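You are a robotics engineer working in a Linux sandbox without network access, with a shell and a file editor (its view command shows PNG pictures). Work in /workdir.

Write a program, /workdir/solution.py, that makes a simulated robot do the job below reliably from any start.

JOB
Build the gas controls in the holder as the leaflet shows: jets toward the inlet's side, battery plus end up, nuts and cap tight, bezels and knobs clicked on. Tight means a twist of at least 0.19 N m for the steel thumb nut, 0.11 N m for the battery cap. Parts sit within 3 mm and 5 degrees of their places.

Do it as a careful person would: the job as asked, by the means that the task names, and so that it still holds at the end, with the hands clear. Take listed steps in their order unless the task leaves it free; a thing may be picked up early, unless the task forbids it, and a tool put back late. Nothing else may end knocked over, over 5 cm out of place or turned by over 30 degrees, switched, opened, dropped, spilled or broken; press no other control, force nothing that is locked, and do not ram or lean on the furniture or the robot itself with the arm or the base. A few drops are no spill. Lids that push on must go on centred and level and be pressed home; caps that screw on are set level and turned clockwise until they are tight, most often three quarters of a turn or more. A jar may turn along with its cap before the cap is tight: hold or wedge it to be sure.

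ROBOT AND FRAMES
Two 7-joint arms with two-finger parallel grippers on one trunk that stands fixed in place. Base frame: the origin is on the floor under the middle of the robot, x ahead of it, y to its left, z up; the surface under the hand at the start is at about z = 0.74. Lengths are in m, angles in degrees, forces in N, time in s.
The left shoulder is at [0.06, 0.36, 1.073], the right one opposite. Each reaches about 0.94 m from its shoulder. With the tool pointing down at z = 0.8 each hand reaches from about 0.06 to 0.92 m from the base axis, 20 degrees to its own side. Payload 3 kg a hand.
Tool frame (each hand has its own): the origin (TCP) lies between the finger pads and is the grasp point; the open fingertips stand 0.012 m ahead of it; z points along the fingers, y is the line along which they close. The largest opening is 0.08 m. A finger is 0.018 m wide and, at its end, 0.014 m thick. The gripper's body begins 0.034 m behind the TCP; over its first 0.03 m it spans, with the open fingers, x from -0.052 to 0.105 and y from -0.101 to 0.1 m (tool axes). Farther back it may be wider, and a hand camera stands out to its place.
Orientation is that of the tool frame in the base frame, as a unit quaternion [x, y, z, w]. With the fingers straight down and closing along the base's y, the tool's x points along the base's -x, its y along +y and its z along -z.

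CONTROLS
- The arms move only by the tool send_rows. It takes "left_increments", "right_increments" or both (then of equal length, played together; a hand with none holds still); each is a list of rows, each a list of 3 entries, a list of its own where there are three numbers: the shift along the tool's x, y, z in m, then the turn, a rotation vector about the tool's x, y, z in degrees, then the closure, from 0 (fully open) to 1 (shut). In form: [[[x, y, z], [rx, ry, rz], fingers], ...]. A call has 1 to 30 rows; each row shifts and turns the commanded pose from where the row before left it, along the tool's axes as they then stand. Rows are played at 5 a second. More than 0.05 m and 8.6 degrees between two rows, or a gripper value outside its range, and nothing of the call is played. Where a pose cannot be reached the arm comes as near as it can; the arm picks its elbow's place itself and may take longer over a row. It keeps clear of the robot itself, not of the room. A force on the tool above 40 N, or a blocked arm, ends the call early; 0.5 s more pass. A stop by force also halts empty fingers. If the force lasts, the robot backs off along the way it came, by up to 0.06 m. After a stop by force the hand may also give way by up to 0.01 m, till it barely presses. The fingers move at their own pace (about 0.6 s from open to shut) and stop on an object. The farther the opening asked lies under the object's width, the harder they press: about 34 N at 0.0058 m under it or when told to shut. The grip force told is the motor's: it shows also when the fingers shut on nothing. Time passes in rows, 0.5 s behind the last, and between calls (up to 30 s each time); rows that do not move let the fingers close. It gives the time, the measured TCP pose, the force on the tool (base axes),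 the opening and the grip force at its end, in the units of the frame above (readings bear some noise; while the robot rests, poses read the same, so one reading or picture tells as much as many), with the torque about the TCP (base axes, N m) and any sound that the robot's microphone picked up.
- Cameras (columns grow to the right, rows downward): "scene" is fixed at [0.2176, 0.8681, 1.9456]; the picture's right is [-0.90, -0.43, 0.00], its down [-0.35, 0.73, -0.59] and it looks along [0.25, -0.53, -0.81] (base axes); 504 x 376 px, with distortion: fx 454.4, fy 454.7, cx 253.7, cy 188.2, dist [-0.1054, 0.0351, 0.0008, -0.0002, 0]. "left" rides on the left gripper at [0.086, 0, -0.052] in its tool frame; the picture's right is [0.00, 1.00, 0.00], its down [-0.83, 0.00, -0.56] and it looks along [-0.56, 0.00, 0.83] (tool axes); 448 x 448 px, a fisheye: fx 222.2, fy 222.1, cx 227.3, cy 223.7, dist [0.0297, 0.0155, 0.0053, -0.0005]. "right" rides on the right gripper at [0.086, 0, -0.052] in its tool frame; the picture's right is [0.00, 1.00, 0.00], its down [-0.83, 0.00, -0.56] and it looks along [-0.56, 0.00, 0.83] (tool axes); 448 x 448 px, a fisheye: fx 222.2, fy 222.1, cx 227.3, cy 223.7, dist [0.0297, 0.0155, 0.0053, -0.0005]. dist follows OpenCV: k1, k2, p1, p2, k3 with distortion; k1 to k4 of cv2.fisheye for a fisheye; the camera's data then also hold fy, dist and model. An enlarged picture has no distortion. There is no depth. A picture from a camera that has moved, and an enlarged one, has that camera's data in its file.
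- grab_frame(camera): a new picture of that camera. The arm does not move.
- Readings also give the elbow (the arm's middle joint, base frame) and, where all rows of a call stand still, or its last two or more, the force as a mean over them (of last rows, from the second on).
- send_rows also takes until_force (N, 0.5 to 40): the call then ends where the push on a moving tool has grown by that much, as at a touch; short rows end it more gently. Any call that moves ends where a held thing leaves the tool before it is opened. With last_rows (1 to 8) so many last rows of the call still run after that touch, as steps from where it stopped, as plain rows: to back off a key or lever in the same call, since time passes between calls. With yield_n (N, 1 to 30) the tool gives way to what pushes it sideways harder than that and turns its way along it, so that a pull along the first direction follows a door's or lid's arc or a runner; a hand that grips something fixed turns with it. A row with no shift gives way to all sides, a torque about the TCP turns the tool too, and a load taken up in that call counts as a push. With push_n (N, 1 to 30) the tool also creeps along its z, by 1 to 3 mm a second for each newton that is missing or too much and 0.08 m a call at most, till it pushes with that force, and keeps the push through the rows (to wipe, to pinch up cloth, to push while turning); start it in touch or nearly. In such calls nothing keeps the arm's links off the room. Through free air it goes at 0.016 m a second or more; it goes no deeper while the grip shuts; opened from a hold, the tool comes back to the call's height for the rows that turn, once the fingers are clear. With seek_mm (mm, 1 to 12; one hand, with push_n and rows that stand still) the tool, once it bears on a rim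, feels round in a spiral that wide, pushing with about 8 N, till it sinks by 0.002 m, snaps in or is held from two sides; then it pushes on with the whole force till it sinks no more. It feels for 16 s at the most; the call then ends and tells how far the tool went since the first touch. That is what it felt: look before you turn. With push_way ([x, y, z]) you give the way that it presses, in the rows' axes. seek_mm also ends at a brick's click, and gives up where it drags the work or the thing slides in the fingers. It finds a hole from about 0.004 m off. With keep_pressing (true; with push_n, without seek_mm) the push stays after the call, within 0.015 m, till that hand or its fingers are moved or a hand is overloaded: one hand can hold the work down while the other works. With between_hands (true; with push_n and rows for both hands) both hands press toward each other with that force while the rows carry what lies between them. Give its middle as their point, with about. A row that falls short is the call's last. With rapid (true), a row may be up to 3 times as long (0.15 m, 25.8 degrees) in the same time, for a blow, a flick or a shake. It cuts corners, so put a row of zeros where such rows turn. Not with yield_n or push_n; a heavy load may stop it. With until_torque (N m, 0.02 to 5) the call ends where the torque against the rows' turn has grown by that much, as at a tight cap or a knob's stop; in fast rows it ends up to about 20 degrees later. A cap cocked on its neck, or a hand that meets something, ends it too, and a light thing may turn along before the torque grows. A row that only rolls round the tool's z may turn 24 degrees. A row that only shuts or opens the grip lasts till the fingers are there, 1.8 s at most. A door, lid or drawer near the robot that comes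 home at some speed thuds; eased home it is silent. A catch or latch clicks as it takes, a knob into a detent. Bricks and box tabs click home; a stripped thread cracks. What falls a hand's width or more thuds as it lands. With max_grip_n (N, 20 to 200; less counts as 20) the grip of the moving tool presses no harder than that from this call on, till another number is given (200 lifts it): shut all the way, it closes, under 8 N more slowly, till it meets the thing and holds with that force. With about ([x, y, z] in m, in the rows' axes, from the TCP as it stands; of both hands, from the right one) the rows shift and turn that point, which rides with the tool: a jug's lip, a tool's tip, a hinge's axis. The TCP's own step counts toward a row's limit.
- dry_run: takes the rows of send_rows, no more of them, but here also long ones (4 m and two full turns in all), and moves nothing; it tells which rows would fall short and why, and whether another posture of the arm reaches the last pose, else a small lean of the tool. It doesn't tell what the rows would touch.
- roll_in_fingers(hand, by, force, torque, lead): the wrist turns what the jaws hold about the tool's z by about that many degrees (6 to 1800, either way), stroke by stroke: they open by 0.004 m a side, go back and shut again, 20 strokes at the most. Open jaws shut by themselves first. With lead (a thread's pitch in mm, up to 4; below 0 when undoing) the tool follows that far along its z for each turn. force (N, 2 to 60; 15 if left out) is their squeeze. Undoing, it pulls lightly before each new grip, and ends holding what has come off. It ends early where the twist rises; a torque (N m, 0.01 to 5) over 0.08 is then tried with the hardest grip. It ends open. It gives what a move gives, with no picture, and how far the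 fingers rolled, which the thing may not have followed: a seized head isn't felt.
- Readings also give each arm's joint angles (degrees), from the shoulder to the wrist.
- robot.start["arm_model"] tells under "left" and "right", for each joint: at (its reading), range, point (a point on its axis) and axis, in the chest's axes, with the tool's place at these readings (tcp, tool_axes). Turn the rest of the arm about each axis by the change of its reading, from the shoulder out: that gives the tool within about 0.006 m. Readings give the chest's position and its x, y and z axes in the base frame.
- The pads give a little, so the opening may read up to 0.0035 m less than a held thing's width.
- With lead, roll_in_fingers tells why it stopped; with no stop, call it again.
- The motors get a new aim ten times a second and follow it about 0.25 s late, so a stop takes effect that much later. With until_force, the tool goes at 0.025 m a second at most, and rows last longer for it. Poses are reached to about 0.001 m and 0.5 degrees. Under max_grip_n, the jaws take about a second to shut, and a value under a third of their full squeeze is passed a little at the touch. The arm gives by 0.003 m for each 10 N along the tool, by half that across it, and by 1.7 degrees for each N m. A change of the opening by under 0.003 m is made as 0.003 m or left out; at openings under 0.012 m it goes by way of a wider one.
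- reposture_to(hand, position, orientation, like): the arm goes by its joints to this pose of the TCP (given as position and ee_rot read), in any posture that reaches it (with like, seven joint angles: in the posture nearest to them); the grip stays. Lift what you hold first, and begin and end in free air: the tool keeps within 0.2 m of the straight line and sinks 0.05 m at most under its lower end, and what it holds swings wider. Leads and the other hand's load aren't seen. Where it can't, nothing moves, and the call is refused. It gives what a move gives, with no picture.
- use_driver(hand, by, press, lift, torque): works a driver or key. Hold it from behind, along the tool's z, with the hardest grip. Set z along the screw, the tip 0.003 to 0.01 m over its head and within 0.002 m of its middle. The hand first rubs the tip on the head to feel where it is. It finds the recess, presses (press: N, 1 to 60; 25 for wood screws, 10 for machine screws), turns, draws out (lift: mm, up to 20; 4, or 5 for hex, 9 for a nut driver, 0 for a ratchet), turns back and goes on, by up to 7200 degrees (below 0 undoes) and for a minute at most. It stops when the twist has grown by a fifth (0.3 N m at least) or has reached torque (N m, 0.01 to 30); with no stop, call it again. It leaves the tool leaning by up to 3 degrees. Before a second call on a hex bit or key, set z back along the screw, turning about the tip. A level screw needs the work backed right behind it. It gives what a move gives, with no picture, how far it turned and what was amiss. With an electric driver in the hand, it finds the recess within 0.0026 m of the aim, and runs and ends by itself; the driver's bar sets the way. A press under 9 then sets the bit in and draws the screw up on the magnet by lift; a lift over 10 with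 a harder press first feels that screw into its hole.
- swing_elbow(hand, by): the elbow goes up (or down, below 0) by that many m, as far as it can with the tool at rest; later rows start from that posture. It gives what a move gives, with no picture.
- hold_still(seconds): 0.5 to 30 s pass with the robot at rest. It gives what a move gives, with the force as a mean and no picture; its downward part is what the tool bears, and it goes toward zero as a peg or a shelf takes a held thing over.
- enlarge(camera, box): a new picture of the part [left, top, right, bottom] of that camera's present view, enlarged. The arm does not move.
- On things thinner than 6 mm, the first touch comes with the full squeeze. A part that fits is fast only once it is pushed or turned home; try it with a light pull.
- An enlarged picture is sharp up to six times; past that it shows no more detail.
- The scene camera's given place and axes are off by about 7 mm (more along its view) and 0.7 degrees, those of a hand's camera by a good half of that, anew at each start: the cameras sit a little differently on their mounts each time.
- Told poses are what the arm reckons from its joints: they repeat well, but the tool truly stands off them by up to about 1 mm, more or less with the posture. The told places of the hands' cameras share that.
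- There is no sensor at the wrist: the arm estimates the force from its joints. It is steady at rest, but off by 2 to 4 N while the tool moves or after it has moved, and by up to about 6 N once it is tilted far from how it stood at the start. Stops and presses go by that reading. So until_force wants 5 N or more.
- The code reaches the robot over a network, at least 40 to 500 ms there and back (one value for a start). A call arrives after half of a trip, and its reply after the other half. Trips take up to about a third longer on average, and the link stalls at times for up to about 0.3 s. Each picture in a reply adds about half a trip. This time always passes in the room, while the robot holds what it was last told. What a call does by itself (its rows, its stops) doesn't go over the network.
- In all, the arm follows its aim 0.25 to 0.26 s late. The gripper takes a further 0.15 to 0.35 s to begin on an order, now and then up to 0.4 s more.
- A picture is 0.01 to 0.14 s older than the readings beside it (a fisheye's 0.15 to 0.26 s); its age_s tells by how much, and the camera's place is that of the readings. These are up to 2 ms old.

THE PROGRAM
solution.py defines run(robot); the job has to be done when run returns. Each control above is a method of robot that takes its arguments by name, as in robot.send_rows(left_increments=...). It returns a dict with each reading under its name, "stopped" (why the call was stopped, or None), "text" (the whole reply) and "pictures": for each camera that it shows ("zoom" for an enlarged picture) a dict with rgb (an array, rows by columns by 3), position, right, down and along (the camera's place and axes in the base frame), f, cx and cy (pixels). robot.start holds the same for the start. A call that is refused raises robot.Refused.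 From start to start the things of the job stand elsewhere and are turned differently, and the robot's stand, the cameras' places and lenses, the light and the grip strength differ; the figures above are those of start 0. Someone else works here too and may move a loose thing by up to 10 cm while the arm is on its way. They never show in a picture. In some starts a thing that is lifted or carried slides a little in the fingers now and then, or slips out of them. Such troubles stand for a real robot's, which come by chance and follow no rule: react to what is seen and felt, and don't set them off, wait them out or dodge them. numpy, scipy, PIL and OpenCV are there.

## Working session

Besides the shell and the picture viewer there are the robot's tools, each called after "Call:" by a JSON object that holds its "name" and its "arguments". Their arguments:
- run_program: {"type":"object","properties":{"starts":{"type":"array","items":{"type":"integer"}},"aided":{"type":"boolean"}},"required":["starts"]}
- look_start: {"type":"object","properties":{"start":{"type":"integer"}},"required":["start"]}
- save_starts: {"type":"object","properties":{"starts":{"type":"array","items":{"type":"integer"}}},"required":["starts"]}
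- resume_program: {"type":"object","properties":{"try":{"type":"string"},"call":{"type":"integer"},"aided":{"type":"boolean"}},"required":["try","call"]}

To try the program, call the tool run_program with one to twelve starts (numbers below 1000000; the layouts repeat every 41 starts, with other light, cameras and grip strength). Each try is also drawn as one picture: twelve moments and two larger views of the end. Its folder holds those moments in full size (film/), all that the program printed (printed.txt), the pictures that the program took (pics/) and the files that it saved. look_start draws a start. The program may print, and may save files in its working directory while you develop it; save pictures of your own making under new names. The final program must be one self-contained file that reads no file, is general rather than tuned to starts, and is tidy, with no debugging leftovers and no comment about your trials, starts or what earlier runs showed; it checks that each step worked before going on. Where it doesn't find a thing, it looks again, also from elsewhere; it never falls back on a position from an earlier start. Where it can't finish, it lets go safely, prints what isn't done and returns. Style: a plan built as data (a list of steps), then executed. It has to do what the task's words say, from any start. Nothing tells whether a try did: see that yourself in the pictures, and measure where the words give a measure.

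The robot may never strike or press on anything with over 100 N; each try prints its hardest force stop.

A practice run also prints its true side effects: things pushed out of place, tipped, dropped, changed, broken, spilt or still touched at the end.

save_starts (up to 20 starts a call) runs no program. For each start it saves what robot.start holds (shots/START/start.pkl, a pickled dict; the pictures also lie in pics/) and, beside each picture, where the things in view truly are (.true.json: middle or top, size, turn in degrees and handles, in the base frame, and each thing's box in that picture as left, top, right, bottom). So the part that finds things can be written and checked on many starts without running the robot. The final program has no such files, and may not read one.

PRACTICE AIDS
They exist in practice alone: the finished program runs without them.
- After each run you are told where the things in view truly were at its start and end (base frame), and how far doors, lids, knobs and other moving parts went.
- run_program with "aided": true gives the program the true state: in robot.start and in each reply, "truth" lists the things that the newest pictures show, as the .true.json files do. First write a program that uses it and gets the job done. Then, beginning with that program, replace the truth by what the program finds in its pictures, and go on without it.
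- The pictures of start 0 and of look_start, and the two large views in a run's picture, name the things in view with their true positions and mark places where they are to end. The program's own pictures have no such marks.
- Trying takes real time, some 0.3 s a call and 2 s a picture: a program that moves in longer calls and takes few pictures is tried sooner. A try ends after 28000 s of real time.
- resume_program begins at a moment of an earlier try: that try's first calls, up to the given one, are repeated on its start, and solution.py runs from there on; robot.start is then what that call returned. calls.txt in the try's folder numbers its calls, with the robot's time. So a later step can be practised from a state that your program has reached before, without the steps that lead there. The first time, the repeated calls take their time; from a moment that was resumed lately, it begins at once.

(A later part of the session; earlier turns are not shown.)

```bash
cd /workdir && cat src/50_planning.py
```

```text
# ---------------------------------------------------------------- planning grasps and ways

BACK_OFF = 0.045
MOST_LEAN = 56
LEAST_ROOM = 1.2 * MM
PULL = 0.045


def clearance(points, things, most=0.02):
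    """About how far the points keep from the table and the things."""
    least = min(most, points[:, 2].min() - TABLE)
    low, high = points.min(0), points.max(0)
    for thing in things:
        shape, middle = thing.shape, thing.middle
        if np.linalg.norm(middle - np.clip(middle, low, high)) < shape.radius + most:
            local = apply(inverse(thing.at), points)
            near = ((local > shape.low - most) & (local < shape.high + most)).all(1)
            if near.any():
                least = min(least, shape.depth(local[near]).min())
    return least


def hand_points(tool, opening):
    return np.vstack([apply(at, shape.skin) for shape, at in [*gripper(tool, opening), (WRIST, tool)]])


def hand_room(tools, opening, things, most):
    """How far the hand keeps from the table and the things at these poses. Thin tips may pass between its points."""
    room = clearance(np.vstack([hand_points(tool, opening) for tool in tools]), things, most)
    if room < 0:
        return room
    tips = np.vstack([thing.corners for thing in things])
    tips = np.vstack([apply(inverse(tool), tips) for tool in tools])
    tips = tips[(tips[:, 2] < PALM.high[2] + most) & (np.abs(tips[:, :2]) < 0.12).all(1)]
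    return min(shape.depth(tips).min(initial=room) for shape in (PALM, WRIST))


def over_table(tools, opening):
    """How high the hand's lowest corner is over the table, at one pose or many."""
    finger = FINGER.corners + (0, opening / 2, 0)
    corners = np.vstack([PALM.corners, WRIST.corners, finger, finger * (1, -1, 1)])
    return (tools[..., 2, :3] @ corners.T).min(-1) + tools[..., 2, 3] - TABLE


@dataclass(eq=False)
class Hold:
    """A way to hold a thing: the tool's pose in the thing's frame, and how far it slants off the thing's axis."""
    thing: Thing
    tool: np.ndarray
    width: float
    slant: float = 0.0
    cost: float = 0.0
    opening: float = OPEN

    def __post_init__(self):
        self.as_taken = self.tool

    def carried(self, tool):
        """The thing as it is when the tool is at this pose."""
        return Thing(self.thing.kind, tool @ inverse(self.tool))

    def fits(self, gap):
        """Whether shut jaws that stand this far apart have the thing between them."""
        return -4.5 * MM < gap - self.width < 1.5 * MM


def holds(thing, slants, endwise=False):
    """All ways to hold a thing from above with one of these slants, and if asked endwise too."""
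    level = heading(thing.at[2, :2]) if thing.tilt > 5 else 0.0
    found = []
    for grip in [grip for grip in thing.kind.grips if endwise or not grip.endwise]:
        turns = grip.turns or level + np.arange(0, 360, 15)
        angles = np.array(list(product(turns, (90, -90) if grip.endwise else slants)))
        tools = np.tile(shift(grip.x * MM, 0, grip.z * MM), (len(angles), 1, 1))
        tools[:, :3, :3] = Rotation.from_euler("ZY", angles, degrees=True).as_matrix()
        tools = tools @ DOWN @ turn("z", 90 * grip.endwise)
        _, rolls, rises = (thing.at @ tools)[:, 2, :3].T
        leans = np.degrees(np.arccos(np.clip(-rises, -1, 1)))
        rooms = over_table(thing.at @ tools, grip.width * MM + 0.007)
        for i in np.flatnonzero((leans < MOST_LEAN) & (np.abs(rolls) < 0.45)):
            slant, cost = angles[i, 1], grip.cost + leans[i] / 25 + abs(rolls[i]) * 6
            out = unit(thing.at[2, :3] - tools[i, :3, 1] * rolls[i]) if slant else UP
            found += [Hold(thing, pose(out * higher * MM) @ tools[i], grip.width * MM, slant, cost + extra)
                      for higher, extra in ((0, 0), (3, 0.3), (5.5, 0.8), (8, 2), (10, 4))
                      if rooms[i] + higher * MM * (thing.at[2, :3] @ out) > LEAST_ROOM]
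    return found


def crowding(room):
    """The cost of working with little room."""
    return np.inf if room < LEAST_ROOM else max(0.0, 3.5 - room / MM) ** 2 / 2 + max(0.0, 8 - room / MM) / 8


def way_is_clear(tool, opening, things, rises=()):
    """Whether the hand can back off from a pose along its own axis, and go up from it by the rises."""
    poses = [tool @ shift(0, 0, -back) for back in (0.015, 0.03, BACK_OFF)]
    poses += [shift(0, 0, rise) @ tool for rise in rises]
    return hand_room(poses, opening, things, 2 * MM) > MM


def hand_cost(arm, tool, opening, things):
    """The cost of having the hand at a pose, by its room there, by how freely the arm moves, and by mishaps."""
    cost = crowding(hand_room([tool], opening, things, 8 * MM))
    if cost == np.inf:
        return cost
    poses = [tool, tool @ shift(0, 0, -BACK_OFF), shift(0, 0, 0.045) @ tool, shift(0, 0, 0.11) @ tool]
    q, reached = arm.kinematics.solve(poses)
    mishaps = sum(distance(tool, other) < 0.015 and angle_apart(tool, other) < 12 for other in arm.mishaps)
    if (mishaps > 3 or not reached[:3].all() or arm.kinematics.wrist_room(q[:2], things) < 6 * MM
            or not way_is_clear(tool, opening, things, (0.02, 0.04))):
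        return np.inf
    roll_left = np.degrees(np.abs(arm.kinematics.limits[6] - q[0, 6]).min())
    strain = max(0.0, np.degrees(abs(q[0, 4])) - 60) + 2 * max(0.0, 25 - roll_left)
    return cost + 3 * mishaps ** 2 + 3 * (not reached[3]) + strain / 20


def pick_cost(arm, hold, things):
    """The cost of taking a thing this way; sets the opening to come with."""
    own = hand_points(hold.tool, hold.width)
    own = own[(np.linalg.norm(own - hold.thing.shape.middle, axis=1) < hold.thing.shape.radius)]
    if hold.thing.shape.depth(own).min(initial=0) < -0.3 * MM:
        return np.inf
    tool, costs = hold.thing.at @ hold.tool, {}
    for spare, extra in ((0.014, 0.0), (0.007, 1.0)):
        opening = min(hold.width + spare, OPEN)
        costs[opening] = extra + hand_cost(arm, tool, opening, things)
        if costs[opening] <= 1.0:
            break
    hold.opening = min(costs, key=costs.get)
    return costs[hold.opening] if way_is_clear(tool, hold.opening, [hold.thing]) else np.inf


@dataclass
class Transfer:
    """An arm takes a thing with a hold, and brings the tool to a pose."""
    arm: Arm
    hold: Hold
    tool: np.ndarray
    cost: float


def cheapest(transfers, things, place_cost):
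    """The best of the transfers once the room at both ends is counted in, or None."""
    best, picks = None, {}
    for transfer in sorted(transfers, key=lambda t: t.cost):
        if best and transfer.cost > best.cost - 0.5:
            break
        if transfer.hold not in picks:
            picks[transfer.hold] = pick_cost(transfer.arm, transfer.hold, things)
        transfer.cost += picks[transfer.hold]
        if transfer.cost < (best.cost if best else np.inf):
            transfer.cost += place_cost(transfer)
            if transfer.cost < (best.cost if best else np.inf):
                best = transfer
    return best


def reachable_holds(arm, thing, slants, endwise=False):
    in_range = np.linalg.norm((thing.middle - arm.kinematics.shoulder)[:2]) < 0.9 + thing.shape.radius
    found = holds(thing, slants, endwise) if in_range else []
    if not found:
        return []
    return [hold for hold, reached in zip(found, arm.reaches([thing.at @ hold.tool for hold in found])) if reached]


def facing_cost(arm, tool):
    """The cost of a tool turned far from the way that the arm points."""
    return abs(wrap(heading(tool[:3, 1]) - 90 - heading(tool[:3, 3] - arm.kinematics.shoulder))) / 180


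def plan_fitting(arm, thing, step, target, things):
    """A transfer that takes a thing straight to its place, or None."""
    transfers = []
    for hold in reachable_holds(arm, thing, step.slants):
        tools = [target @ hold.tool] if thing.kind.keyed else [
            target @ turn("z", spin - heading(hold.tool[:3, 1]) + 90) @ hold.tool for spin in step.spins]
        cost = hold.cost + facing_cost(arm, thing.at @ hold.tool)
        transfers += [Transfer(arm, hold, tool, cost + facing_cost(arm, tool)) for tool in tools]
    reached = arm.reaches([transfer.tool for transfer in transfers]) if transfers else []
    return cheapest([transfer for transfer, ok in zip(transfers, reached) if ok], things,
                    lambda t: hand_cost(arm, shift(0, 0, step.let_go * MM) @ t.tool, t.hold.width + 0.01, things))


def plan_taking(arms, thing, slant, things):
    """A transfer that just takes a thing with this slant, or None."""
    transfers = [Transfer(arm, hold, thing.at @ hold.tool, hold.cost + facing_cost(arm, thing.at @ hold.tool))
                 for arm in arms for hold in reachable_holds(arm, thing, (slant,))]
    return cheapest(transfers, things, lambda _: 0.0)


def rolling(bar, degrees):
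    """The motion that lifts a manifold a little and rolls it about its length toward upright."""
    return shift(0, 0, 6 * MM) @ about(apply(bar.at, 0.01 * UP), turn(bar.at[:3, 0], -np.sign(bar.at[2, 1]) * degrees))


def plan_rolling(arms, bar, things):
    """A transfer that takes a fallen manifold by a stud and rolls it so far that it comes to stand, or None."""
    transfers = []
    for arm in arms:
        by_a_stud = reachable_holds(arm, Thing(BY_A_STUD, bar.at), np.arange(-150, 151, 5.0))
        for hold, short in product(by_a_stud, (0, 14, 28)):
            hold.thing, tool = bar, rolling(bar, bar.tilt - short) @ bar.at @ hold.tool
            lean = angle_between(tool[:3, 2], -UP)
            if lean < MOST_LEAN and over_table(tool, 0.02) > 0.008:
                transfers.append(Transfer(arm, hold, tool, hold.cost + facing_cost(arm, tool) + lean / 25 + short / 10))
    return cheapest(transfers, things, lambda t: hand_cost(t.arm, t.tool, 0.02, things) + hand_cost(
        t.arm, rolling(bar, bar.tilt / 2) @ bar.at @ t.hold.tool, 0.006, things))


def meeting(arm, roll):
    """The pose in which a hand faces the other one, rolled by some degrees."""
    return pose((0.56, 0, 1.0)) @ turn("x", -90 * np.sign(arm.kinematics.shoulder[1])) @ turn("z", roll) @ DOWN


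def plan_dragging(arms, thing, spots, ways, things):
    """An arm, a pose of its shut fingertips just over a spot on a thing, and one of the ways to drag it, or None."""
    options = []
    leans = (0, -10, 10, -20, 20, -30, 30)
    for arm, (rank, spot), yaw, lean in product(arms, enumerate(spots), range(0, 360, 15), leans):
        tip = pose(spot + 6 * MM * UP) @ turn("z", yaw) @ turn("y", lean) @ DOWN
        tool = tip @ shift(np.sign(lean) * 9 * MM, 0, -0.012)
        options.append((rank + abs(lean) / 25 + facing_cost(arm, tool), arm, tool))
    for arm in arms:
        own = sorted((option for option in options if option[1] is arm), key=lambda option: option[0])
        for tool in [tool for (_, _, tool), reached in zip(own, arm.reaches([tool for _, _, tool in own])) if reached]:
            low = shift(0, 0, -5 * MM) @ tool
            if hand_cost(arm, tool, 0.0, [*things, thing]) < 5 and hand_cost(arm, low, 0.0, things) < 5:
                for way in ways:
                    if all(hand_cost(arm, pose(way * share) @ low, 0.0, things) < 5 for share in (0.5, 1)):
                        return arm, tool, way
    return None


def spot_cost(spot, stretch, things):
    """The room round a spot on the table, and its cost, by that room and by how far an arm has to stretch to it."""
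    room = min(other.shape.depth(apply(inverse(other.at), spot + np.outer((0.01, 0.03), UP))).min() for other in things)
    return room, max(0.0, 0.11 - room) * 40 + max(0.0, stretch - 0.62) * 15


def ways_out(arm, thing, things):
    """The best few ways in which a part on the table can slide: to where it can be taken, or has more room."""
    def cost(way):
        spot = thing.middle * (1, 1, 0) + TABLE * UP + way
        stretch = np.linalg.norm((spot - arm.kinematics.shoulder)[:2])
        return spot_cost(spot, stretch, things)[1] + max(0.0, 0.36 - spot[0]) * 50

    def frees(way):
        return can_set([arm], Thing(thing.kind, pose(way) @ thing.at), None, things, 2.0)

    skin = thing.skin + 2 * MM * UP
    least = min(clearance(skin, things), 1.5 * MM) - MM
    ways = sorted((apply(turn("z", yaw), (PULL * share, 0, 0)) for yaw in range(0, 360, 15) for share in (1, 0.6)),
                  key=cost)
    ways = [way for way in ways
            if clearance(np.vstack([skin + way * share for share in np.linspace(0, 1, 7)]), things) > least]
    freeing = [] if frees(np.zeros(3)) else list(islice(filter(frees, ways), 3))
    return freeing + [way for way in ways if cost(way) < cost(0.0) - 0.3][:4]


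def free_spots(arms, thing, holder, things):
    """Places on the table to put a thing down, each with its cost: roomy ones that both hands reach come first."""
    spots = []
    for x, y in product(np.arange(-0.4, 0.41, 0.03), np.arange(-0.21, 0.2, 0.03)):
        spot = apply(holder, (x, y, 0))
        farthest = max(np.linalg.norm((spot - arm.kinematics.shoulder)[:2]) for arm in arms)
        if spot[0] > 0.33 and farthest < 0.76:
            room, cost = spot_cost(spot, farthest, things)
            if room > min(thing.shape.radius, 0.04) + 0.012:
                spots.append((cost, spot))
    chosen = []
    for cost, spot in sorted(spots, key=lambda s: s[0]):
        if all(np.linalg.norm(spot - other) > 0.05 for _, other in chosen):
            chosen.append((cost, spot))
    return chosen[:10]


def settings(arm, thing, tilt):
    """Transfers that leave a thing on the table with this tilt (None: as it is), so far on the base's axis."""
    slants = np.arange(-180, 180, 10.0 if thing.tilt < 10 or tilt is None else 5.0)
    if tilt is not None:
        slants = slants[np.abs(np.abs(slants) - tilt) < MOST_LEAN + thing.kind.askew]
    transfers = []
    for hold in reachable_holds(arm, thing, slants, tilt is None):
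        if tilt is None:
            tools = [(0.0, thing.at @ hold.tool)]
        else:
            square = hold.slant - np.sign(hold.slant) * tilt
            tools = [(4 * share, turn("y", square - np.sign(square) * share * thing.kind.askew) @ DOWN)
                     for share in (0, 0.33, 0.67, 1) if share == 0 or abs(square) > 25]
        cost = hold.cost + facing_cost(arm, thing.at @ hold.tool)
        corners = apply(inverse(hold.tool), thing.shape.corners)
        for extra, tool in tools:
            lean = angle_between(tool[:3, 2], -UP)
            tool[:3, 3] = *-tool[:2, :3] @ corners.mean(0), TABLE - (corners @ tool[2, :3]).min()
            room = over_table(tool, hold.width + 0.01)
            if lean < MOST_LEAN and room > LEAST_ROOM:
                transfers.append(Transfer(arm, hold, tool, cost + lean / 25 + extra))
                if room > 4 * MM:
                    break
    return transfers


def plan_setting_down(arms, thing, tilt, holder, things, useful, around=None):
    """A transfer that leaves a thing with this tilt (None: as it is) at a free spot where it is useful, or None.

    around lists the things that are in the way where it is taken, if these are not all.
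    """
    spots, verdicts = free_spots(arms, thing, holder, things), {}

    def is_useful(body):
        way = body.at[:3, 2] if abs(body.tilt - 90) < 45 else body.at[:3, 0] * thing.kind.keyed
        key = (*body.middle[:2].round(2), round(heading(way) / 30))
        if key not in verdicts:
            verdicts[key] = useful(body)
        return verdicts[key]

    def place(transfer):
        arm, hold = transfer.arm, transfer.hold
        options = [(cost, pose(spot * (1, 1, 0)) @ turn("z", spin) @ transfer.tool)
                   for cost, spot in spots for spin in range(0, 360, 30)]
        reached = arm.reaches([tool for _, tool in options])
        options = [(cost + facing_cost(arm, tool), tool) for (cost, tool), ok in zip(options, reached) if ok]
        for cost, tool in sorted(options, key=lambda option: option[0])[:40]:
            body = hold.carried(tool)
            if clearance(body.skin + 0.01 * UP, things) > 8 * MM:
                cost += hand_cost(arm, tool, hold.width + 0.01, things)
                if cost < np.inf and is_useful(settled(body)):
                    transfer.tool = tool
                    return cost
        return np.inf

    return cheapest([t for arm in arms if spots for t in settings(arm, thing, tilt)], around or things, place)


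def can_set(arms, thing, tilt, things, most=3.0):
    """Whether a thing can be taken, at no more than this cost, in a way that allows to leave it with this tilt."""
    return any(pick_cost(arm, transfer.hold, things) < most
               for arm in arms for transfer in sorted(settings(arm, thing, tilt), key=lambda t: t.cost)[:400])


def settled(thing):
    """A thing that was let go a little askew, as it comes to rest on the table."""
    axis = thing.at[:3, 2]
    rest = UP * np.sign(axis[2]) if abs(axis[2]) > 0.7 else unit(axis * (1, 1, 0))
    pivot = thing.corners[thing.corners[:, 2].argmin()]
    at = about(pivot, swing(axis, rest)) @ thing.at
    return Thing(thing.kind, shift(0, 0, TABLE - apply(at, thing.shape.corners)[:, 2].min()) @ at)


def crowders(transfer, things):
    """The loose things that leave the hand too little room at either end of a transfer."""
    hold = transfer.hold
    points = np.vstack([hand_points(tool @ shift(0, 0, -back), hold.opening)
                        for tool in (hold.thing.at @ hold.tool, transfer.tool) for back in (0, 0.02, BACK_OFF)])
    points = points[points[:, 2] > TABLE + 5 * MM]
    return [thing for thing in things if thing.loose and clearance(points, [thing]) < 4 * MM]


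def lies_under(thing, part):
    """Whether a thing is on or right beside the patch that a part is to cover."""
    local = apply(inverse(part.at), thing.skin)[:, :2]
    return ((local > part.shape.low[:2] - 0.012) & (local < part.shape.high[:2] + 0.012)).all(1).any()


def room_along(arm, poses, things):
    """The least room that the hand and its load have at these poses."""
    opening, least = max(arm.gap, arm.opening), 0.02
    for tool in poses:
        points = hand_points(tool, opening)
        if arm.held:
            points = np.vstack([points, apply(arm.held.carried(tool).at, arm.held.thing.shape.skin)])
        least = min(least, clearance(points, things))
    return least


def headroom(arm, tool):
    """How high the hand and its load are over the table."""
    load = arm.held.carried(tool).corners[:, 2].min() - TABLE if arm.held else np.inf
    return min(over_table(tool, OPEN), load)


def eased(arm, tool, share):
    """A pose moved by a share of the way to where the arm is neither stretched nor folded."""
    out = (tool[:3, 3] - arm.kinematics.shoulder) * (1, 1, 0)
    by = unit(out) * np.clip(np.linalg.norm(out), 0.45, 0.62) - out
    by[0] = max(by[0], 0.45 - tool[0, 3])
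    return pose(share * by) @ tool


def routes(arm, start, goal):
    """Ways to a goal, as lists of poses to pass: the straight one if it is short, then ever higher and wider ones."""
    if distance(start, goal) < 0.16 and angle_apart(start, goal) < 17:
        yield [goal]
    for height in (0.1, 0.14, 0.17, 0.22, 0.28):
        a, b = (shift(0, 0, max(0.0, height - headroom(arm, t))) @ t for t in (start, goal))
        yield [a, b, goal]
        for share in (0.3, 1.0):
            easy_a, easy_b = eased(arm, a, share), eased(arm, b, share)
            yield [easy_a, easy_b, goal]
            yield [a, pose(easy_b[:3, 3], a[:3, :3]), easy_b, goal]
            yield [a, easy_a, pose(easy_a[:3, 3], b[:3, :3]), b, goal]
            yield [a, easy_a, easy_b, b, goal]
        yield [a, upright(eased(arm, a, 1.0)), upright(eased(arm, b, 1.0)), b, goal]


def plan_route(arm, goal, things):
    """The first of the routes that is in reach and has room: little at its ends, if need be, and more between them."""
    ends = [(end, room_along(arm, [end], things) - 2 * MM) for end in (arm.aim, goal)]
    lead = 2 if arm.reaches([arm.aim])[0] else 10
    asides = [shift(x, y, 0.015) @ arm.aim for x, y in ((-0.03, 0), (0.03, 0), (0, 0.03), (0, -0.03))]
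    detours = ([aside, *rest] for aside in asides for rest in routes(arm, aside, goal))
    for route in chain(routes(arm, arm.aim, goal), detours):
        poses = arm.path(route, 0.02, 5)
        q, reached = arm.kinematics.solve(poses)
        if reached[min(lead, len(poses) - 1):].all() and arm.kinematics.wrist_room(q, things) > 2 * MM:
            wanted = [min(0.012, *(room + max(0.0, distance(tool, end) - 0.05) / 5 for end, room in ends))
                      for tool in poses]
            if all(room_along(arm, [tool], things) > least for tool, least in zip(poses, wanted)):
                return route
    raise Blocked(f"no clear way for the {arm.hand} hand")


def sight(point, offset, yaw, lean):
    """The tool's pose that puts its camera at an offset from a point."""
    attitude = turn("z", yaw) @ turn("y", lean) @ DOWN
    return pose(point + offset - apply(attitude, CAMERA[:3, 3])) @ attitude


def vantages(arm, point, height, things, first=(-0.05, 0.0)):
    """Poses from which the camera sees a point well: one near the offset first, then each apart from the others."""
    options = []
    for x, y, yaw, lean in product(np.arange(-1.2, 0.4, 0.2), np.arange(-0.8, 0.9, 0.2), (-45, 0, 45), (-25, 0, 20)):
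        offset = np.array([x, y, 1.0]) * height
        tool = sight(point, offset, yaw, lean)
        aside = angle_between((tool @ CAMERA)[:3, 2], -offset)
        if aside < 24:
            options.append((tool, offset[:2], aside / 600 + abs(yaw) / 2000 + abs(lean) / 2000))
    options = [option for option, reached in zip(options, arm.reaches([tool for tool, _, _ in options])) if reached]
    used = []

    def cost(option):
        _, offset, extra = option
        if not used:
            return extra + np.linalg.norm(offset - first)
        return extra + 0.4 * np.linalg.norm(offset) - min(np.linalg.norm(offset - used, axis=1).min(), 0.6 * height)

    while True:
        roomy = (option for option in sorted(options, key=cost) if room_along(arm, option[:1], things) > 0.015)
        best = next(roomy, None)
        if not best:
            raise Blocked(f"the {arm.hand} hand finds no place to look from")
        used.append(best[1])
        yield best[0]


def viewpoints(arm, tool, point, things):
    """Two poses from which to see a point that the tool is to work at: one well apart, one just short of the tool's."""
    near = tool @ shift(0, 0, -BACK_OFF)
    for offset in ((-0.08, 0, -0.11), (-0.04, 0.07, -0.1), (-0.04, -0.07, -0.1), (0, 0.08, -0.08), (0, -0.08, -0.08),
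                   (-0.04, 0, -0.13), (0.03, 0.09, -0.12), (0.03, -0.09, -0.12), (0, 0, -0.13), (0, 0, -0.09)):
        far = tool @ shift(*offset)
        if arm.reaches([far])[0] and room_along(arm, [far], things) > 0.012:
            return far, near
    return next(vantages(arm, point, 0.2, things)), near
```

```bash
cd /workdir && cat src/60_bench.py src/70_skills.py
```

```text
# ---------------------------------------------------------------- knowing where everything is

class Bench:
    """The two arms, and what is known of the things on the table."""

    def __init__(self, robot):
        self.arms = [Arm(robot, hand) for hand in HANDS]
        self.things = []
        self.holder = None

    def others(self, *things):
        return [thing for thing in self.things if thing not in things]

    def nearest_arm(self, point):
        return min(self.arms, key=lambda arm: np.linalg.norm(point - arm.kinematics.shoulder))

    def missing(self, kinds):
        return [kind for kind in kinds if sum(thing.kind is kind for thing in self.things) < kind.count]

    def travel(self, arm, goal):
        """Bring a hand to a pose by a clear way, with the other hand at rest."""
        for other in self.arms:
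            if other is not arm and goal is not arm.rest and distance(other.aim, other.rest) > 0.01:
                self.travel(other, other.rest)
        if arm.twist > 85 and not arm.held:
            with suppress(Trouble):
                high = upright(eased(arm, arm.aim, 1.0))
                arm.move(*plan_route(arm, shift(0, 0, (arm.rest - high)[2, 3]) @ high, self.things))
                arm.reposture(arm.rest)
        arm.move(*plan_route(arm, goal, self.others(arm.held and arm.held.thing)))
        if 35 < arm.twist <= 85 and headroom(arm, goal) > 0.08:
            arm.command("swing_elbow", by=0.2)
            arm.move(goal)

    def go_on(self, arm, stops):
        """Bring an empty hand to the next of the stops to which it has a clear way."""
        arm.opening = OPEN
        for stop in islice(stops, 3):
            with suppress(Trouble):
                return self.travel(arm, stop)
        return self.travel(arm, next(stops))

    def find_holder(self):
        """Find the holder by its two blue seats."""
        for (x, y), arm in product(((0.6, 0.04), (0.6, 0.25), (0.6, -0.2), (0.45, 0.0), (0.8, 0.0)), self.arms):
            centre = np.array([x, y, TABLE])
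            self.go_on(arm, vantages(arm, centre, 0.45, []))
            view = arm.look(centre, 0.36)
            view.grey = arm.grey = np.median(view.rgb, axis=(0, 1))
            blue = view.has_paint(np.indices(view.rgb.shape[:2]).T, "blue").T
            _, _, sizes, middles = cv2.connectedComponentsWithStats(blue.T.astype(np.uint8))
            seats = view.on_level(middles[1:][sizes[1:, cv2.CC_STAT_AREA] > 100], TABLE + 0.032)
            for a, b in product(seats, seats):
                if a[1] > b[1] and abs(np.linalg.norm(a - b) - 2 * SEAT * MM) < 0.025:
                    guess = pose(((a + b) / 2 * (1, 1, 0)) + TABLE * UP) @ turn("z", heading(b - a))
                    match = find_flat(HOLDER, 12 * MM, guess, 0.02, np.arange(-3, 3.1, 1), [view], [])
                    if match.support > 0.25 and match.likeness > 0.6:
                        self.holder = Thing(HOLDER, match.thing.at, loose=False)
                        self.things.append(self.holder)
                        return
        raise Trouble("the holder was not found")

    def calibrate(self, arm):
        """Find how the hand's camera sits, from pictures of the nearer seat."""
        side = np.sign(arm.kinematics.shoulder[1])
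        seat, views = apply(self.holder.at, (-side * SEAT * MM, 0, 0.03)), []
        for yaw, lean, slope in ((0, -25, 0), (0, 0, 5), (0, 22, 35), (60, 0, 30), (-50, -22, 10), (-70, 15, 35),
                                 (-140, 0, 30), (-150, -20, 5)):
            offset = apply(turn("z", yaw * side) @ turn("y", -slope), 0.24 * UP)
            tool = sight(seat, offset, yaw * side, lean)
            tool = shift(0, 0, max(0.0, 0.11 - headroom(arm, tool))) @ tool
            with suppress(Trouble):
                if arm.reaches([tool])[0]:
                    self.travel(arm, tool)
                    views.append(arm.look(seat, 0.055))
        arm.mount, at, support = fit_mount(HOLDER.shape, self.holder.at, views)
        if support < 0.34:
            raise Trouble(f"the {arm.hand} camera does not see the holder clearly")
        self.holder.at = at

    def patches(self):
        return [apply(self.holder.at, (x, y, 0)) for x in (-0.45, -0.15, 0.15, 0.45)
                for y in ((-0.12, 0.2) if x in (-0.45, 0.15) else (0.2, -0.12))]

    def find_large_things(self, kinds, first=(-0.05, 0.0)):
        views = []
        for centre in self.patches():
            arm = self.nearest_arm(centre)
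            with suppress(Trouble):
                self.go_on(arm, vantages(arm, centre, 0.36, self.things, first))
                views.append((arm, arm.look(centre, 0.21)))
        for arm in {seer for seer, _ in views}:
            grey = np.median([view.rgb[::4, ::4] for seer, view in views if seer is arm], axis=(0, 1, 2))
            arm.grey[:] = grey
            for view in [view for seer, view in views if seer is arm]:
                view.grey = grey
        for kind in kinds:
            level, near, reach, turns = LARGE_THINGS[kind]
            match = find_flat(kind, level * MM, self.holder.at @ near, reach, turns, [v for _, v in views], self.things)
            if match.good:
                match.thing.loose, match.thing.at[2, 3] = bool(kind.grips), TABLE
                self.things.append(match.thing)

    def find_fallen(self, kind, centre):
        """Look round a spot for a long part that may lie on its side or on other things. Tells whether it was found."""
        arm, views = self.nearest_arm(centre), []
        stops = vantages(arm, centre, 0.4, self.things)
        for _ in range(4):
            self.go_on(arm, stops)
            views.append(arm.look(centre, 0.25))
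            thing = len(views) > 1 and identify(centre + SPOT_HEIGHT * UP, views[-2:], self.things, [kind], size=3)
            if thing:
                self.things.append(thing)
                return True
        return False

    def scan(self, centre, half=0.2, least=0.02, first=(-0.05, 0.0)):
        """Look over a patch of the table from two places: strike off the parts that are gone, and add the new ones."""
        arm = self.nearest_arm(centre)
        stops = vantages(arm, centre, 0.24 + half / 2, self.things, first)
        self.go_on(arm, stops)
        wide = arm.look(centre, half)
        for thing in [t for t in self.things if t.loose and t.kind in SMALL_PARTS]:
            blockers = self.others(thing)
            if np.abs(thing.middle - centre).max() < half * 0.9 and wide.shows(thing.corners, blockers).mean() > 0.9:
                match = judge(thing.kind, thing.at, [wide], blockers, (2, 1.2, 0.7), (0, 1))
                if match.support < 0.25 or match.likeness < 0.45 or distance(match.thing.at, thing.at) > 5 * MM:
                    self.things.remove(thing)
        spots = unexplained(wide, self.things, self.holder.at, least)
        spots = [spot for spot in spots if np.abs(spot - centre).max() < half]
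        if spots:
            views = [arm.look(spot, 0.062) for spot in spots]
            self.go_on(arm, stops)
            for spot, view in zip(spots, views):
                thing = identify(spot, [view, arm.look(spot, 0.062)], self.things, SMALL_PARTS)
                if thing:
                    self.things.append(thing)

    def scan_top(self, carrier, kinds, first):
        """Look along the top of a long part, from two places, for missing small parts that have fallen on it."""
        for end in (-1, 1):
            height = TOPS[carrier.kind] * MM + SPOT_HEIGHT
            spots = apply(carrier.at, [(end * x, 0, height) for x in (0.025, 0.075, 0.125, 0.175)])
            arm = self.nearest_arm(spots[1])
            stops, views = vantages(arm, spots.mean(0), 0.26, self.things, first), []
            for _ in range(2 * bool(self.missing(kinds))):
                self.go_on(arm, stops)
                views.append([arm.look(spot, 0.062) for spot in spots])
            for spot, *pair in zip(spots, *views):
                thing = self.missing(kinds) and identify(spot, pair, self.things, self.missing(kinds))
                if thing and clearance(thing.skin, self.things) < 3 * MM:
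                    self.things.append(thing)

    def search(self, kinds, rounds=3):
        """Look over the whole table while any of the kinds is missing, each round from elsewhere and more keenly."""
        small = [kind for kind in kinds if kind in SMALL_PARTS]
        for least, first in ((0.014, (-0.12, 0.12)), (0.009, (-0.12, -0.12)), (0.005, (0.0, 0.0)))[:rounds]:
            large = [kind for kind in self.missing(kinds) if kind in LARGE_THINGS]
            if large:
                self.find_large_things(large, first)
            alike = [thing.middle for thing in self.things if thing.kind in self.missing(kinds)]
            for centre in sorted(self.patches(), key=lambda c: sum(np.linalg.norm(c - middle) for middle in alike)):
                with suppress(Trouble):
                    if self.missing(small):
                        self.scan(centre, least=least, first=first)
            for carrier in sorted((t for t in self.things if t.kind in TOPS), key=lambda t: -t.middle[2]):
                with suppress(Trouble):
                    self.scan_top(carrier, small, first)

    def survey(self):
        """Find the holder, set the cameras right by it, and list what is on the table. Tells whether that worked."""
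        self.things = []
        try:
            self.find_holder()
            for arm in self.arms:
                self.calibrate(arm)
        except Trouble as trouble:
            print(trouble)
            return False
        self.find_large_things(list(LARGE_THINGS))
        self.search(LARGE_THINGS, rounds=2)
        for centre in self.patches():
            with suppress(Trouble):
                self.scan(centre)
        self.search(SMALL_PARTS, rounds=1)
        return True


TOPS = {HOLDER: 12, MANIFOLD: 18, STRIP: 20.6}

# For each: the height of its face (mm), where on the bench it belongs, how far from there to look, and at what turns.
LARGE_THINGS = {STRIP: (20, shift(0, 0.03), 0.33, range(0, 360, 2)),
                LEAFLET: (0, shift(0, 0.28), 0.22, range(-20, 21)),
                MANIFOLD: (20, shift(0, 0.0), 0.33, range(0, 360, 2)),
                PEG_BOARD: (14, shift(-0.335, 0.02), 0.25, range(-46, 47, 2)),
                PLAIN_BOARD: (14, shift(0.335, 0.02), 0.25, range(-46, 47, 2))}


# ---------------------------------------------------------------- handling loose things

class Handler(Bench):
    """Takes loose things, carries them and puts them down."""

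    def __init__(self, robot):
        super().__init__(robot)
        self.tried = Counter()

    def views_from(self, arm, stops, point, half):
        views = []
        for stop in stops:
            self.travel(arm, stop)
            views.append(arm.look(point, half))
        return views

    def measure(self, arm, thing, tool, leaving=False):
        """Set a thing's pose right, on the way to the tool's pose or from it. Tells whether it was there."""
        point = thing.middle if thing.kind in SMALL_PARTS else tool[:3, 3]
        stops = viewpoints(arm, tool, point, self.things)
        views = self.views_from(arm, stops[::-1] if leaving else stops, point, min(thing.shape.radius + 0.012, 0.13))
        return self.correct(thing, views)

    def measure_around(self, arm, point):
        """Set right the poses of the parts and boards round a spot where the hand has met something."""
        views = self.views_from(arm, islice(vantages(arm, point, 0.22, self.things), 2), point, 0.08)
        for thing in self.things:
            near = thing.shape.depth(apply(inverse(thing.at), point[None]))[0] < 0.05
            if near and (thing.loose or thing.kind in (PEG_BOARD, PLAIN_BOARD)):
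                self.correct(thing, views)

    def correct(self, thing, views):
        """Set a thing's pose right by close pictures. Tells whether they show it."""
        others, free = self.others(thing), EVERY_WAY if thing.loose else ON_LEVEL
        at, _ = refit(thing.shape, thing.at, views, free, others, widest=5)
        match = judge(thing.kind, at, views, others, WIDTHS[-1:], free)
        trace("measure", thing, match, views)
        still_there = fit(thing.shape, match.thing.at, views[-1:], WIDTHS[-1:], SHIFTS, others)[1] > 0.14
        found = still_there and match.support > 0.3 and match.support + match.likeness > 0.85
        if found:
            at = levelled(match.thing, views, others).at
            shows_spin = thing.kind.keyed and (thing.kind is not KNOB or thing.tilt < 60)
            thing.at = at if shows_spin else pose(at[:3, 3], (swing(thing.at[:3, 2], at[:3, 2]) @ thing.at)[:3, :3])
            thing.seen = True
        return found

    def lose(self, thing):
        """Take a thing off the list, and look for it round the place where it was."""
        self.things = self.others(thing)
        spot = thing.middle * (1, 1, 0) + TABLE * UP
        fell = thing.corners[:, 2].max() > TABLE + thing.shape.high[2] + 6 * MM
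        with suppress(Trouble):
            if thing.kind in SMALL_PARTS or (fell or thing.tilt > 10) and self.find_fallen(thing.kind, spot):
                self.scan(spot, 0.17, 0.014)
        self.search([thing.kind], rounds=1)

    def grip(self, arm, hold):
        """Find a thing exactly, and shut the jaws on it."""
        thing, planned = hold.thing, hold.thing.at @ hold.tool
        arm.opening = hold.opening
        with arm.working_at(planned):
            found = self.measure(arm, thing, planned)
        if not found:
            self.lose(thing)
            raise Trouble(f"the {thing.kind.name} is not where it was")
        tool = thing.at @ hold.tool
        if (distance(tool, planned) > 8 * MM or angle_apart(tool, planned) > 15 or not arm.reaches([tool])[0]
                or hand_room([tool], hold.opening, self.others(thing), MM) < 0.2 * MM):
            arm.mishaps.append(planned)
            raise Trouble(f"the {thing.kind.name} has to be taken another way")
        try:
            arm.home_in(tool, tool[:3, 2])
        except Blocked:
            arm.mishaps.append(tool)
            self.let_go(arm, hold.opening)
            self.measure_around(arm, tool[:3, 3])
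            raise
        hold.tool = hold.tool @ pose(apply(inverse(tool), arm.measured[:3, 3]) * (1, 0, 1))
        trace("grasp", arm, tool)
        arm.set_opening(0.0)
        if not hold.fits(arm.gap):
            arm.mishaps.append(tool)
            self.let_go(arm, hold.opening)
            raise Trouble(f"the {thing.kind.name} was not gripped")
        thing.seen = False
        return tool

    def take(self, arm, hold):
        tool = self.grip(arm, hold)
        arm.held = hold
        arm.move(shift(0, 0, 0.006) @ tool, shift(0, 0, 0.04) @ tool, step=0.006)
        if hold.thing.kind not in SMALL_PARTS:
            self.look_at_load(arm)

    def look_at_load(self, arm):
        """Find how the held thing sits in the fingers, in case it has slid or sags."""
        hold, small = arm.held, arm.held.thing.kind in SMALL_PARTS
        shape, expected = hold.thing.shape, hold.carried(arm.measured)
        if small:
            views = [arm.look(expected.middle, shape.radius + 0.008)]
        else:
            points = apply(expected.at, [(hold.tool[0, 3] + x, 0, 0.02) for x in (-0.13, -0.05, 0.045)])
            views = [arm.look(point, 0.05) for point in points if arm.faces(point)]
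        tool = views[0].tool
        expected = hold.carried(tool)
        free = (0, 1, 2, 4, 5) if small else EVERY_WAY
        at, support = refit(shape, expected.at, views, free, axes=tool[:3, :3], widest=8)
        trace("load", arm, views, at, support)
        if support < 0.35 or not hold.fits(arm.gap):
            raise Trouble(f"the {hold.thing.kind.name} is not in the fingers as it was")
        seen = Thing(hold.thing.kind, at)
        moved, ray = seen.middle - expected.middle, unit(expected.middle - views[0].eye)
        across = moved - ray * (moved @ ray)
        tipped = angle_between(at[:3, 2], expected.at[:3, 2])
        if small and np.linalg.norm(across) < 1.5 * MM and abs(moved @ ray) < 6 * MM and tipped < 3:
            # One picture tells little of a small part's distance and tilt, so it only counts across the line of sight.
            at = pose(across) @ expected.at @ turn("z", heading((inverse(expected.at) @ at)[:3, 0]) * seen.kind.keyed)
        hold.tool = inverse(at) @ tool

    def let_go(self, arm, opening):
        arm.held = None
        arm.set_opening(min(opening, OPEN))
        arm.move(arm.aim @ shift(0, 0, -BACK_OFF), step=0.012)

    def put_down(self, arm, at, rest):
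        """Lower the held thing to a pose and let it go, so that it comes to rest at another."""
        hold = arm.held
        self.travel(arm, shift(0, 0, 0.03) @ at @ hold.as_taken)
        with suppress(Trouble):
            self.look_at_load(arm)
            self.travel(arm, shift(0, 0, 0.012) @ at @ hold.tool)
        arm.press(hold.carried(arm.aim).middle[2] - Thing(hold.thing.kind, at).middle[2] + 0.006, 6)
        tool, hold.thing.at = arm.aim, rest
        self.let_go(arm, hold.width + 0.01)
        if not self.measure(arm, hold.thing, tool, leaving=True):
            self.lose(hold.thing)

    def relocate(self, thing, useful=lambda moved: True, depth=0):
        """Make one move toward having a thing upright at a free spot where it is useful. Tells whether there is one."""
        others = self.others(thing)

        def can_turn(most):
            return lambda moved: can_set(self.arms, moved, 90 * (moved.tilt > 135), others, most)

        goals = [(0, useful)] if thing.tilt < 135 else [(90, can_turn(1.5)), (90, can_turn(3))]
        goals += [(None, can_turn(1.5)), (None, can_turn(3))] * (thing.tilt > 60)
        if thing.kind is BEZEL and thing.tilt > 135:
            goals = [(None, lambda moved: True)]
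            if self.turn_over(thing):
                return True
        for tilt, wanted in sorted(goals, key=lambda goal: self.tried[thing, goal[0]]):
            transfer = plan_setting_down(self.arms, thing, tilt, self.holder.at, others, wanted)
            if transfer:
                trace("relocate", transfer)
                self.tried[thing, tilt] += 1
                body = transfer.hold.carried(transfer.tool)
                self.take(transfer.arm, transfer.hold)
                with transfer.arm.working_at(transfer.tool):
                    self.put_down(transfer.arm, body.at, settled(body).at)
                return True
        if thing.kind in SMALL_PARTS and thing.tilt > 135 and self.turn_over(thing):
            return True
        for tilt, wanted in goals * (depth < 2):
            transfer = plan_setting_down(self.arms, thing, tilt, self.holder.at, others, wanted, self.fixed())
            if transfer and any(self.relocate(other, depth=depth + 1) for other in crowders(transfer, others)):
                return True
        return depth == 0 and thing.kind in SMALL_PARTS and self.drag_clear(thing)

    def turn_over(self, thing):
        """Set a part that is upside down upright by passing it from hand to hand. Tells whether that could be tried."""
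        others = self.others(thing)
        first = plan_taking(self.arms, thing, 180, others)
        rests = [Thing(thing.kind, pose(spot)) for _, spot in free_spots(self.arms, thing, self.holder.at, others)]
        takers = [arm for arm in self.arms if first and arm is not first.arm]
        second = next(filter(None, (plan_taking(takers, rest, 0, others) for rest in rests)), None)
        if not second:
            return False
        giver, taker, rest = first.arm, second.arm, second.hold.thing.at
        trace("relocate", first)
        self.take(giver, first.hold)
        self.travel(giver, meeting(giver, 0))
        self.look_at_load(giver)
        camera_up = meeting(taker, 90 * np.sign(taker.kinematics.shoulder[1]))
        tool = pose((first.hold.carried(giver.measured).at @ second.hold.tool)[:3, 3], camera_up[:3, :3])
        taker.opening = OPEN
        taker.move(*plan_route(taker, tool @ shift(0, 0, -2 * BACK_OFF), others))
        with suppress(Blocked):
            taker.home_in(tool, tool[:3, 2])
            trace("say", taker, "meet", tool)
            taker.set_opening(0.0)
        if not second.hold.fits(taker.gap):
            self.let_go(taker, OPEN)
            raise Trouble(f"the {thing.kind.name} was not passed over")
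        thing.at, second.hold.thing, taker.held = rest, thing, second.hold
        self.let_go(giver, OPEN)
        self.put_down(taker, rest, rest)
        return True

    def roll_upright(self, bar):
        """Make one move toward having a fallen manifold stand again. Tells whether one was found."""
        transfer = plan_rolling(self.arms, bar, self.others(bar))
        if not transfer:
            transfer = plan_rolling(self.arms, bar, self.fixed())
            return bool(transfer) and any(self.relocate(other) for other in crowders(transfer, self.others(bar)))
        trace("relocate", transfer)
        arm, by = transfer.arm, angle_apart(bar.at @ transfer.hold.tool, transfer.tool)
        tool = self.grip(arm, transfer.hold)
        if not arm.follow([rolling(bar, angle) @ tool for angle in np.linspace(0, by, 28)]):
            trace("say", arm, "rolled", tool)
            arm.press(0.04, 6)
        trace("say", arm, "down", tool)
        self.let_go(arm, 0.02)
        self.lose(bar)
        return True

    def drag(self, thing, spots, ways):
        """Slide a thing one of the ways, with shut fingertips on one of the spots. Tells whether it could be tried."""
        arms = sorted(self.arms, key=lambda arm: np.linalg.norm(spots[0] - arm.kinematics.shoulder))
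        plan = ways and plan_dragging(arms, thing, spots, ways, self.others(thing))
        if not plan:
            return False
        (arm, tool, way), expected = plan, thing.middle
        trace("pull", thing.kind.name, tool[:3, 3], angle_between(tool[:3, 2], -UP), way)
        with arm.working_at(tool):
            arm.opening = OPEN / 2
            if self.measure(arm, thing, tool) and np.linalg.norm(thing.middle - expected) < 5 * MM:
                arm.set_opening(0.0)
                arm.home_in(tool, tool[:3, 2])
                arm.press(0.014, 6)
                arm.bear_down([pose(way * share) @ arm.aim for share in np.linspace(0, 1, 15)], 10)
                trace("say", arm, "pulled", tool)
                thing.at, thing.seen = pose(way) @ thing.at, False
                arm.move(shift(0, 0, 0.04) @ arm.aim, step=0.01)
        self.lose(thing)
        return True

    def drag_clear(self, part):
        """Slide a small part that can't be taken to where it has more room. Tells whether that could be tried."""
        skin, ways = part.skin, ways_out(self.nearest_arm(part.middle), part, self.others(part))
        near = skin[np.linalg.norm((skin - part.middle)[:, :2], axis=1) < 0.014]
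        on_table = skin[:, 2].min() < TABLE + 0.017 and len(near)
        return bool(on_table) and self.drag(part, [np.append(part.middle[:2], near[:, 2].max())], ways)

    def pull_nearer(self, strip):
        """Make one move toward having the strip nearer to the robot. Tells whether one was found."""
        way, near_side = np.array((-PULL, 0, 0)), -np.sign(strip.at[0, 1])
        spots = apply(strip.at, np.array([(x, 23 * near_side, 20.6) for x in (160, 70, 0, -70, -160)]) * MM)
        swept = np.vstack([strip.skin + way * share for share in np.linspace(0, 1, 4)])
        swept = swept[swept[:, 2] > TABLE + 8 * MM]
        gaps = {thing: clearance(swept, [thing], 0.06) for thing in self.others(strip) if thing.loose}
        if min(gaps.values(), default=1.0) > 6 * MM and self.drag(strip, spots, [way]):
            return True
        return any(self.relocate(thing) for thing in sorted(gaps, key=gaps.get) if gaps[thing] < 0.05)

    def fixed(self):
        return [thing for thing in self.things if not thing.loose]

    def empty_hands(self):
        """After trouble: put back what a hand still holds, and look for what it has lost."""
        for arm in [arm for arm in self.arms if arm.held]:
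            hold = arm.held
            arm.set_opening(0.0)
            if hold.fits(arm.gap):
                self.put_down(arm, hold.thing.at, hold.thing.at)
            else:
                hold.thing.at, arm.held = hold.carried(arm.measured).at, None
                self.lose(hold.thing)

    def withdraw(self):
        """Put down whatever is still held, and take both hands clear of the table."""
        with suppress(Trouble):
            self.empty_hands()
        for arm in self.arms:
            with suppress(Trouble):
                if arm.held:
                    arm.press(headroom(arm, arm.aim) + 0.005, 6, 4 * MM)
                    self.let_go(arm, arm.held.width + 0.01)
                arm.opening = OPEN
                self.travel(arm, arm.rest)


def trace(*_):
    pass
```

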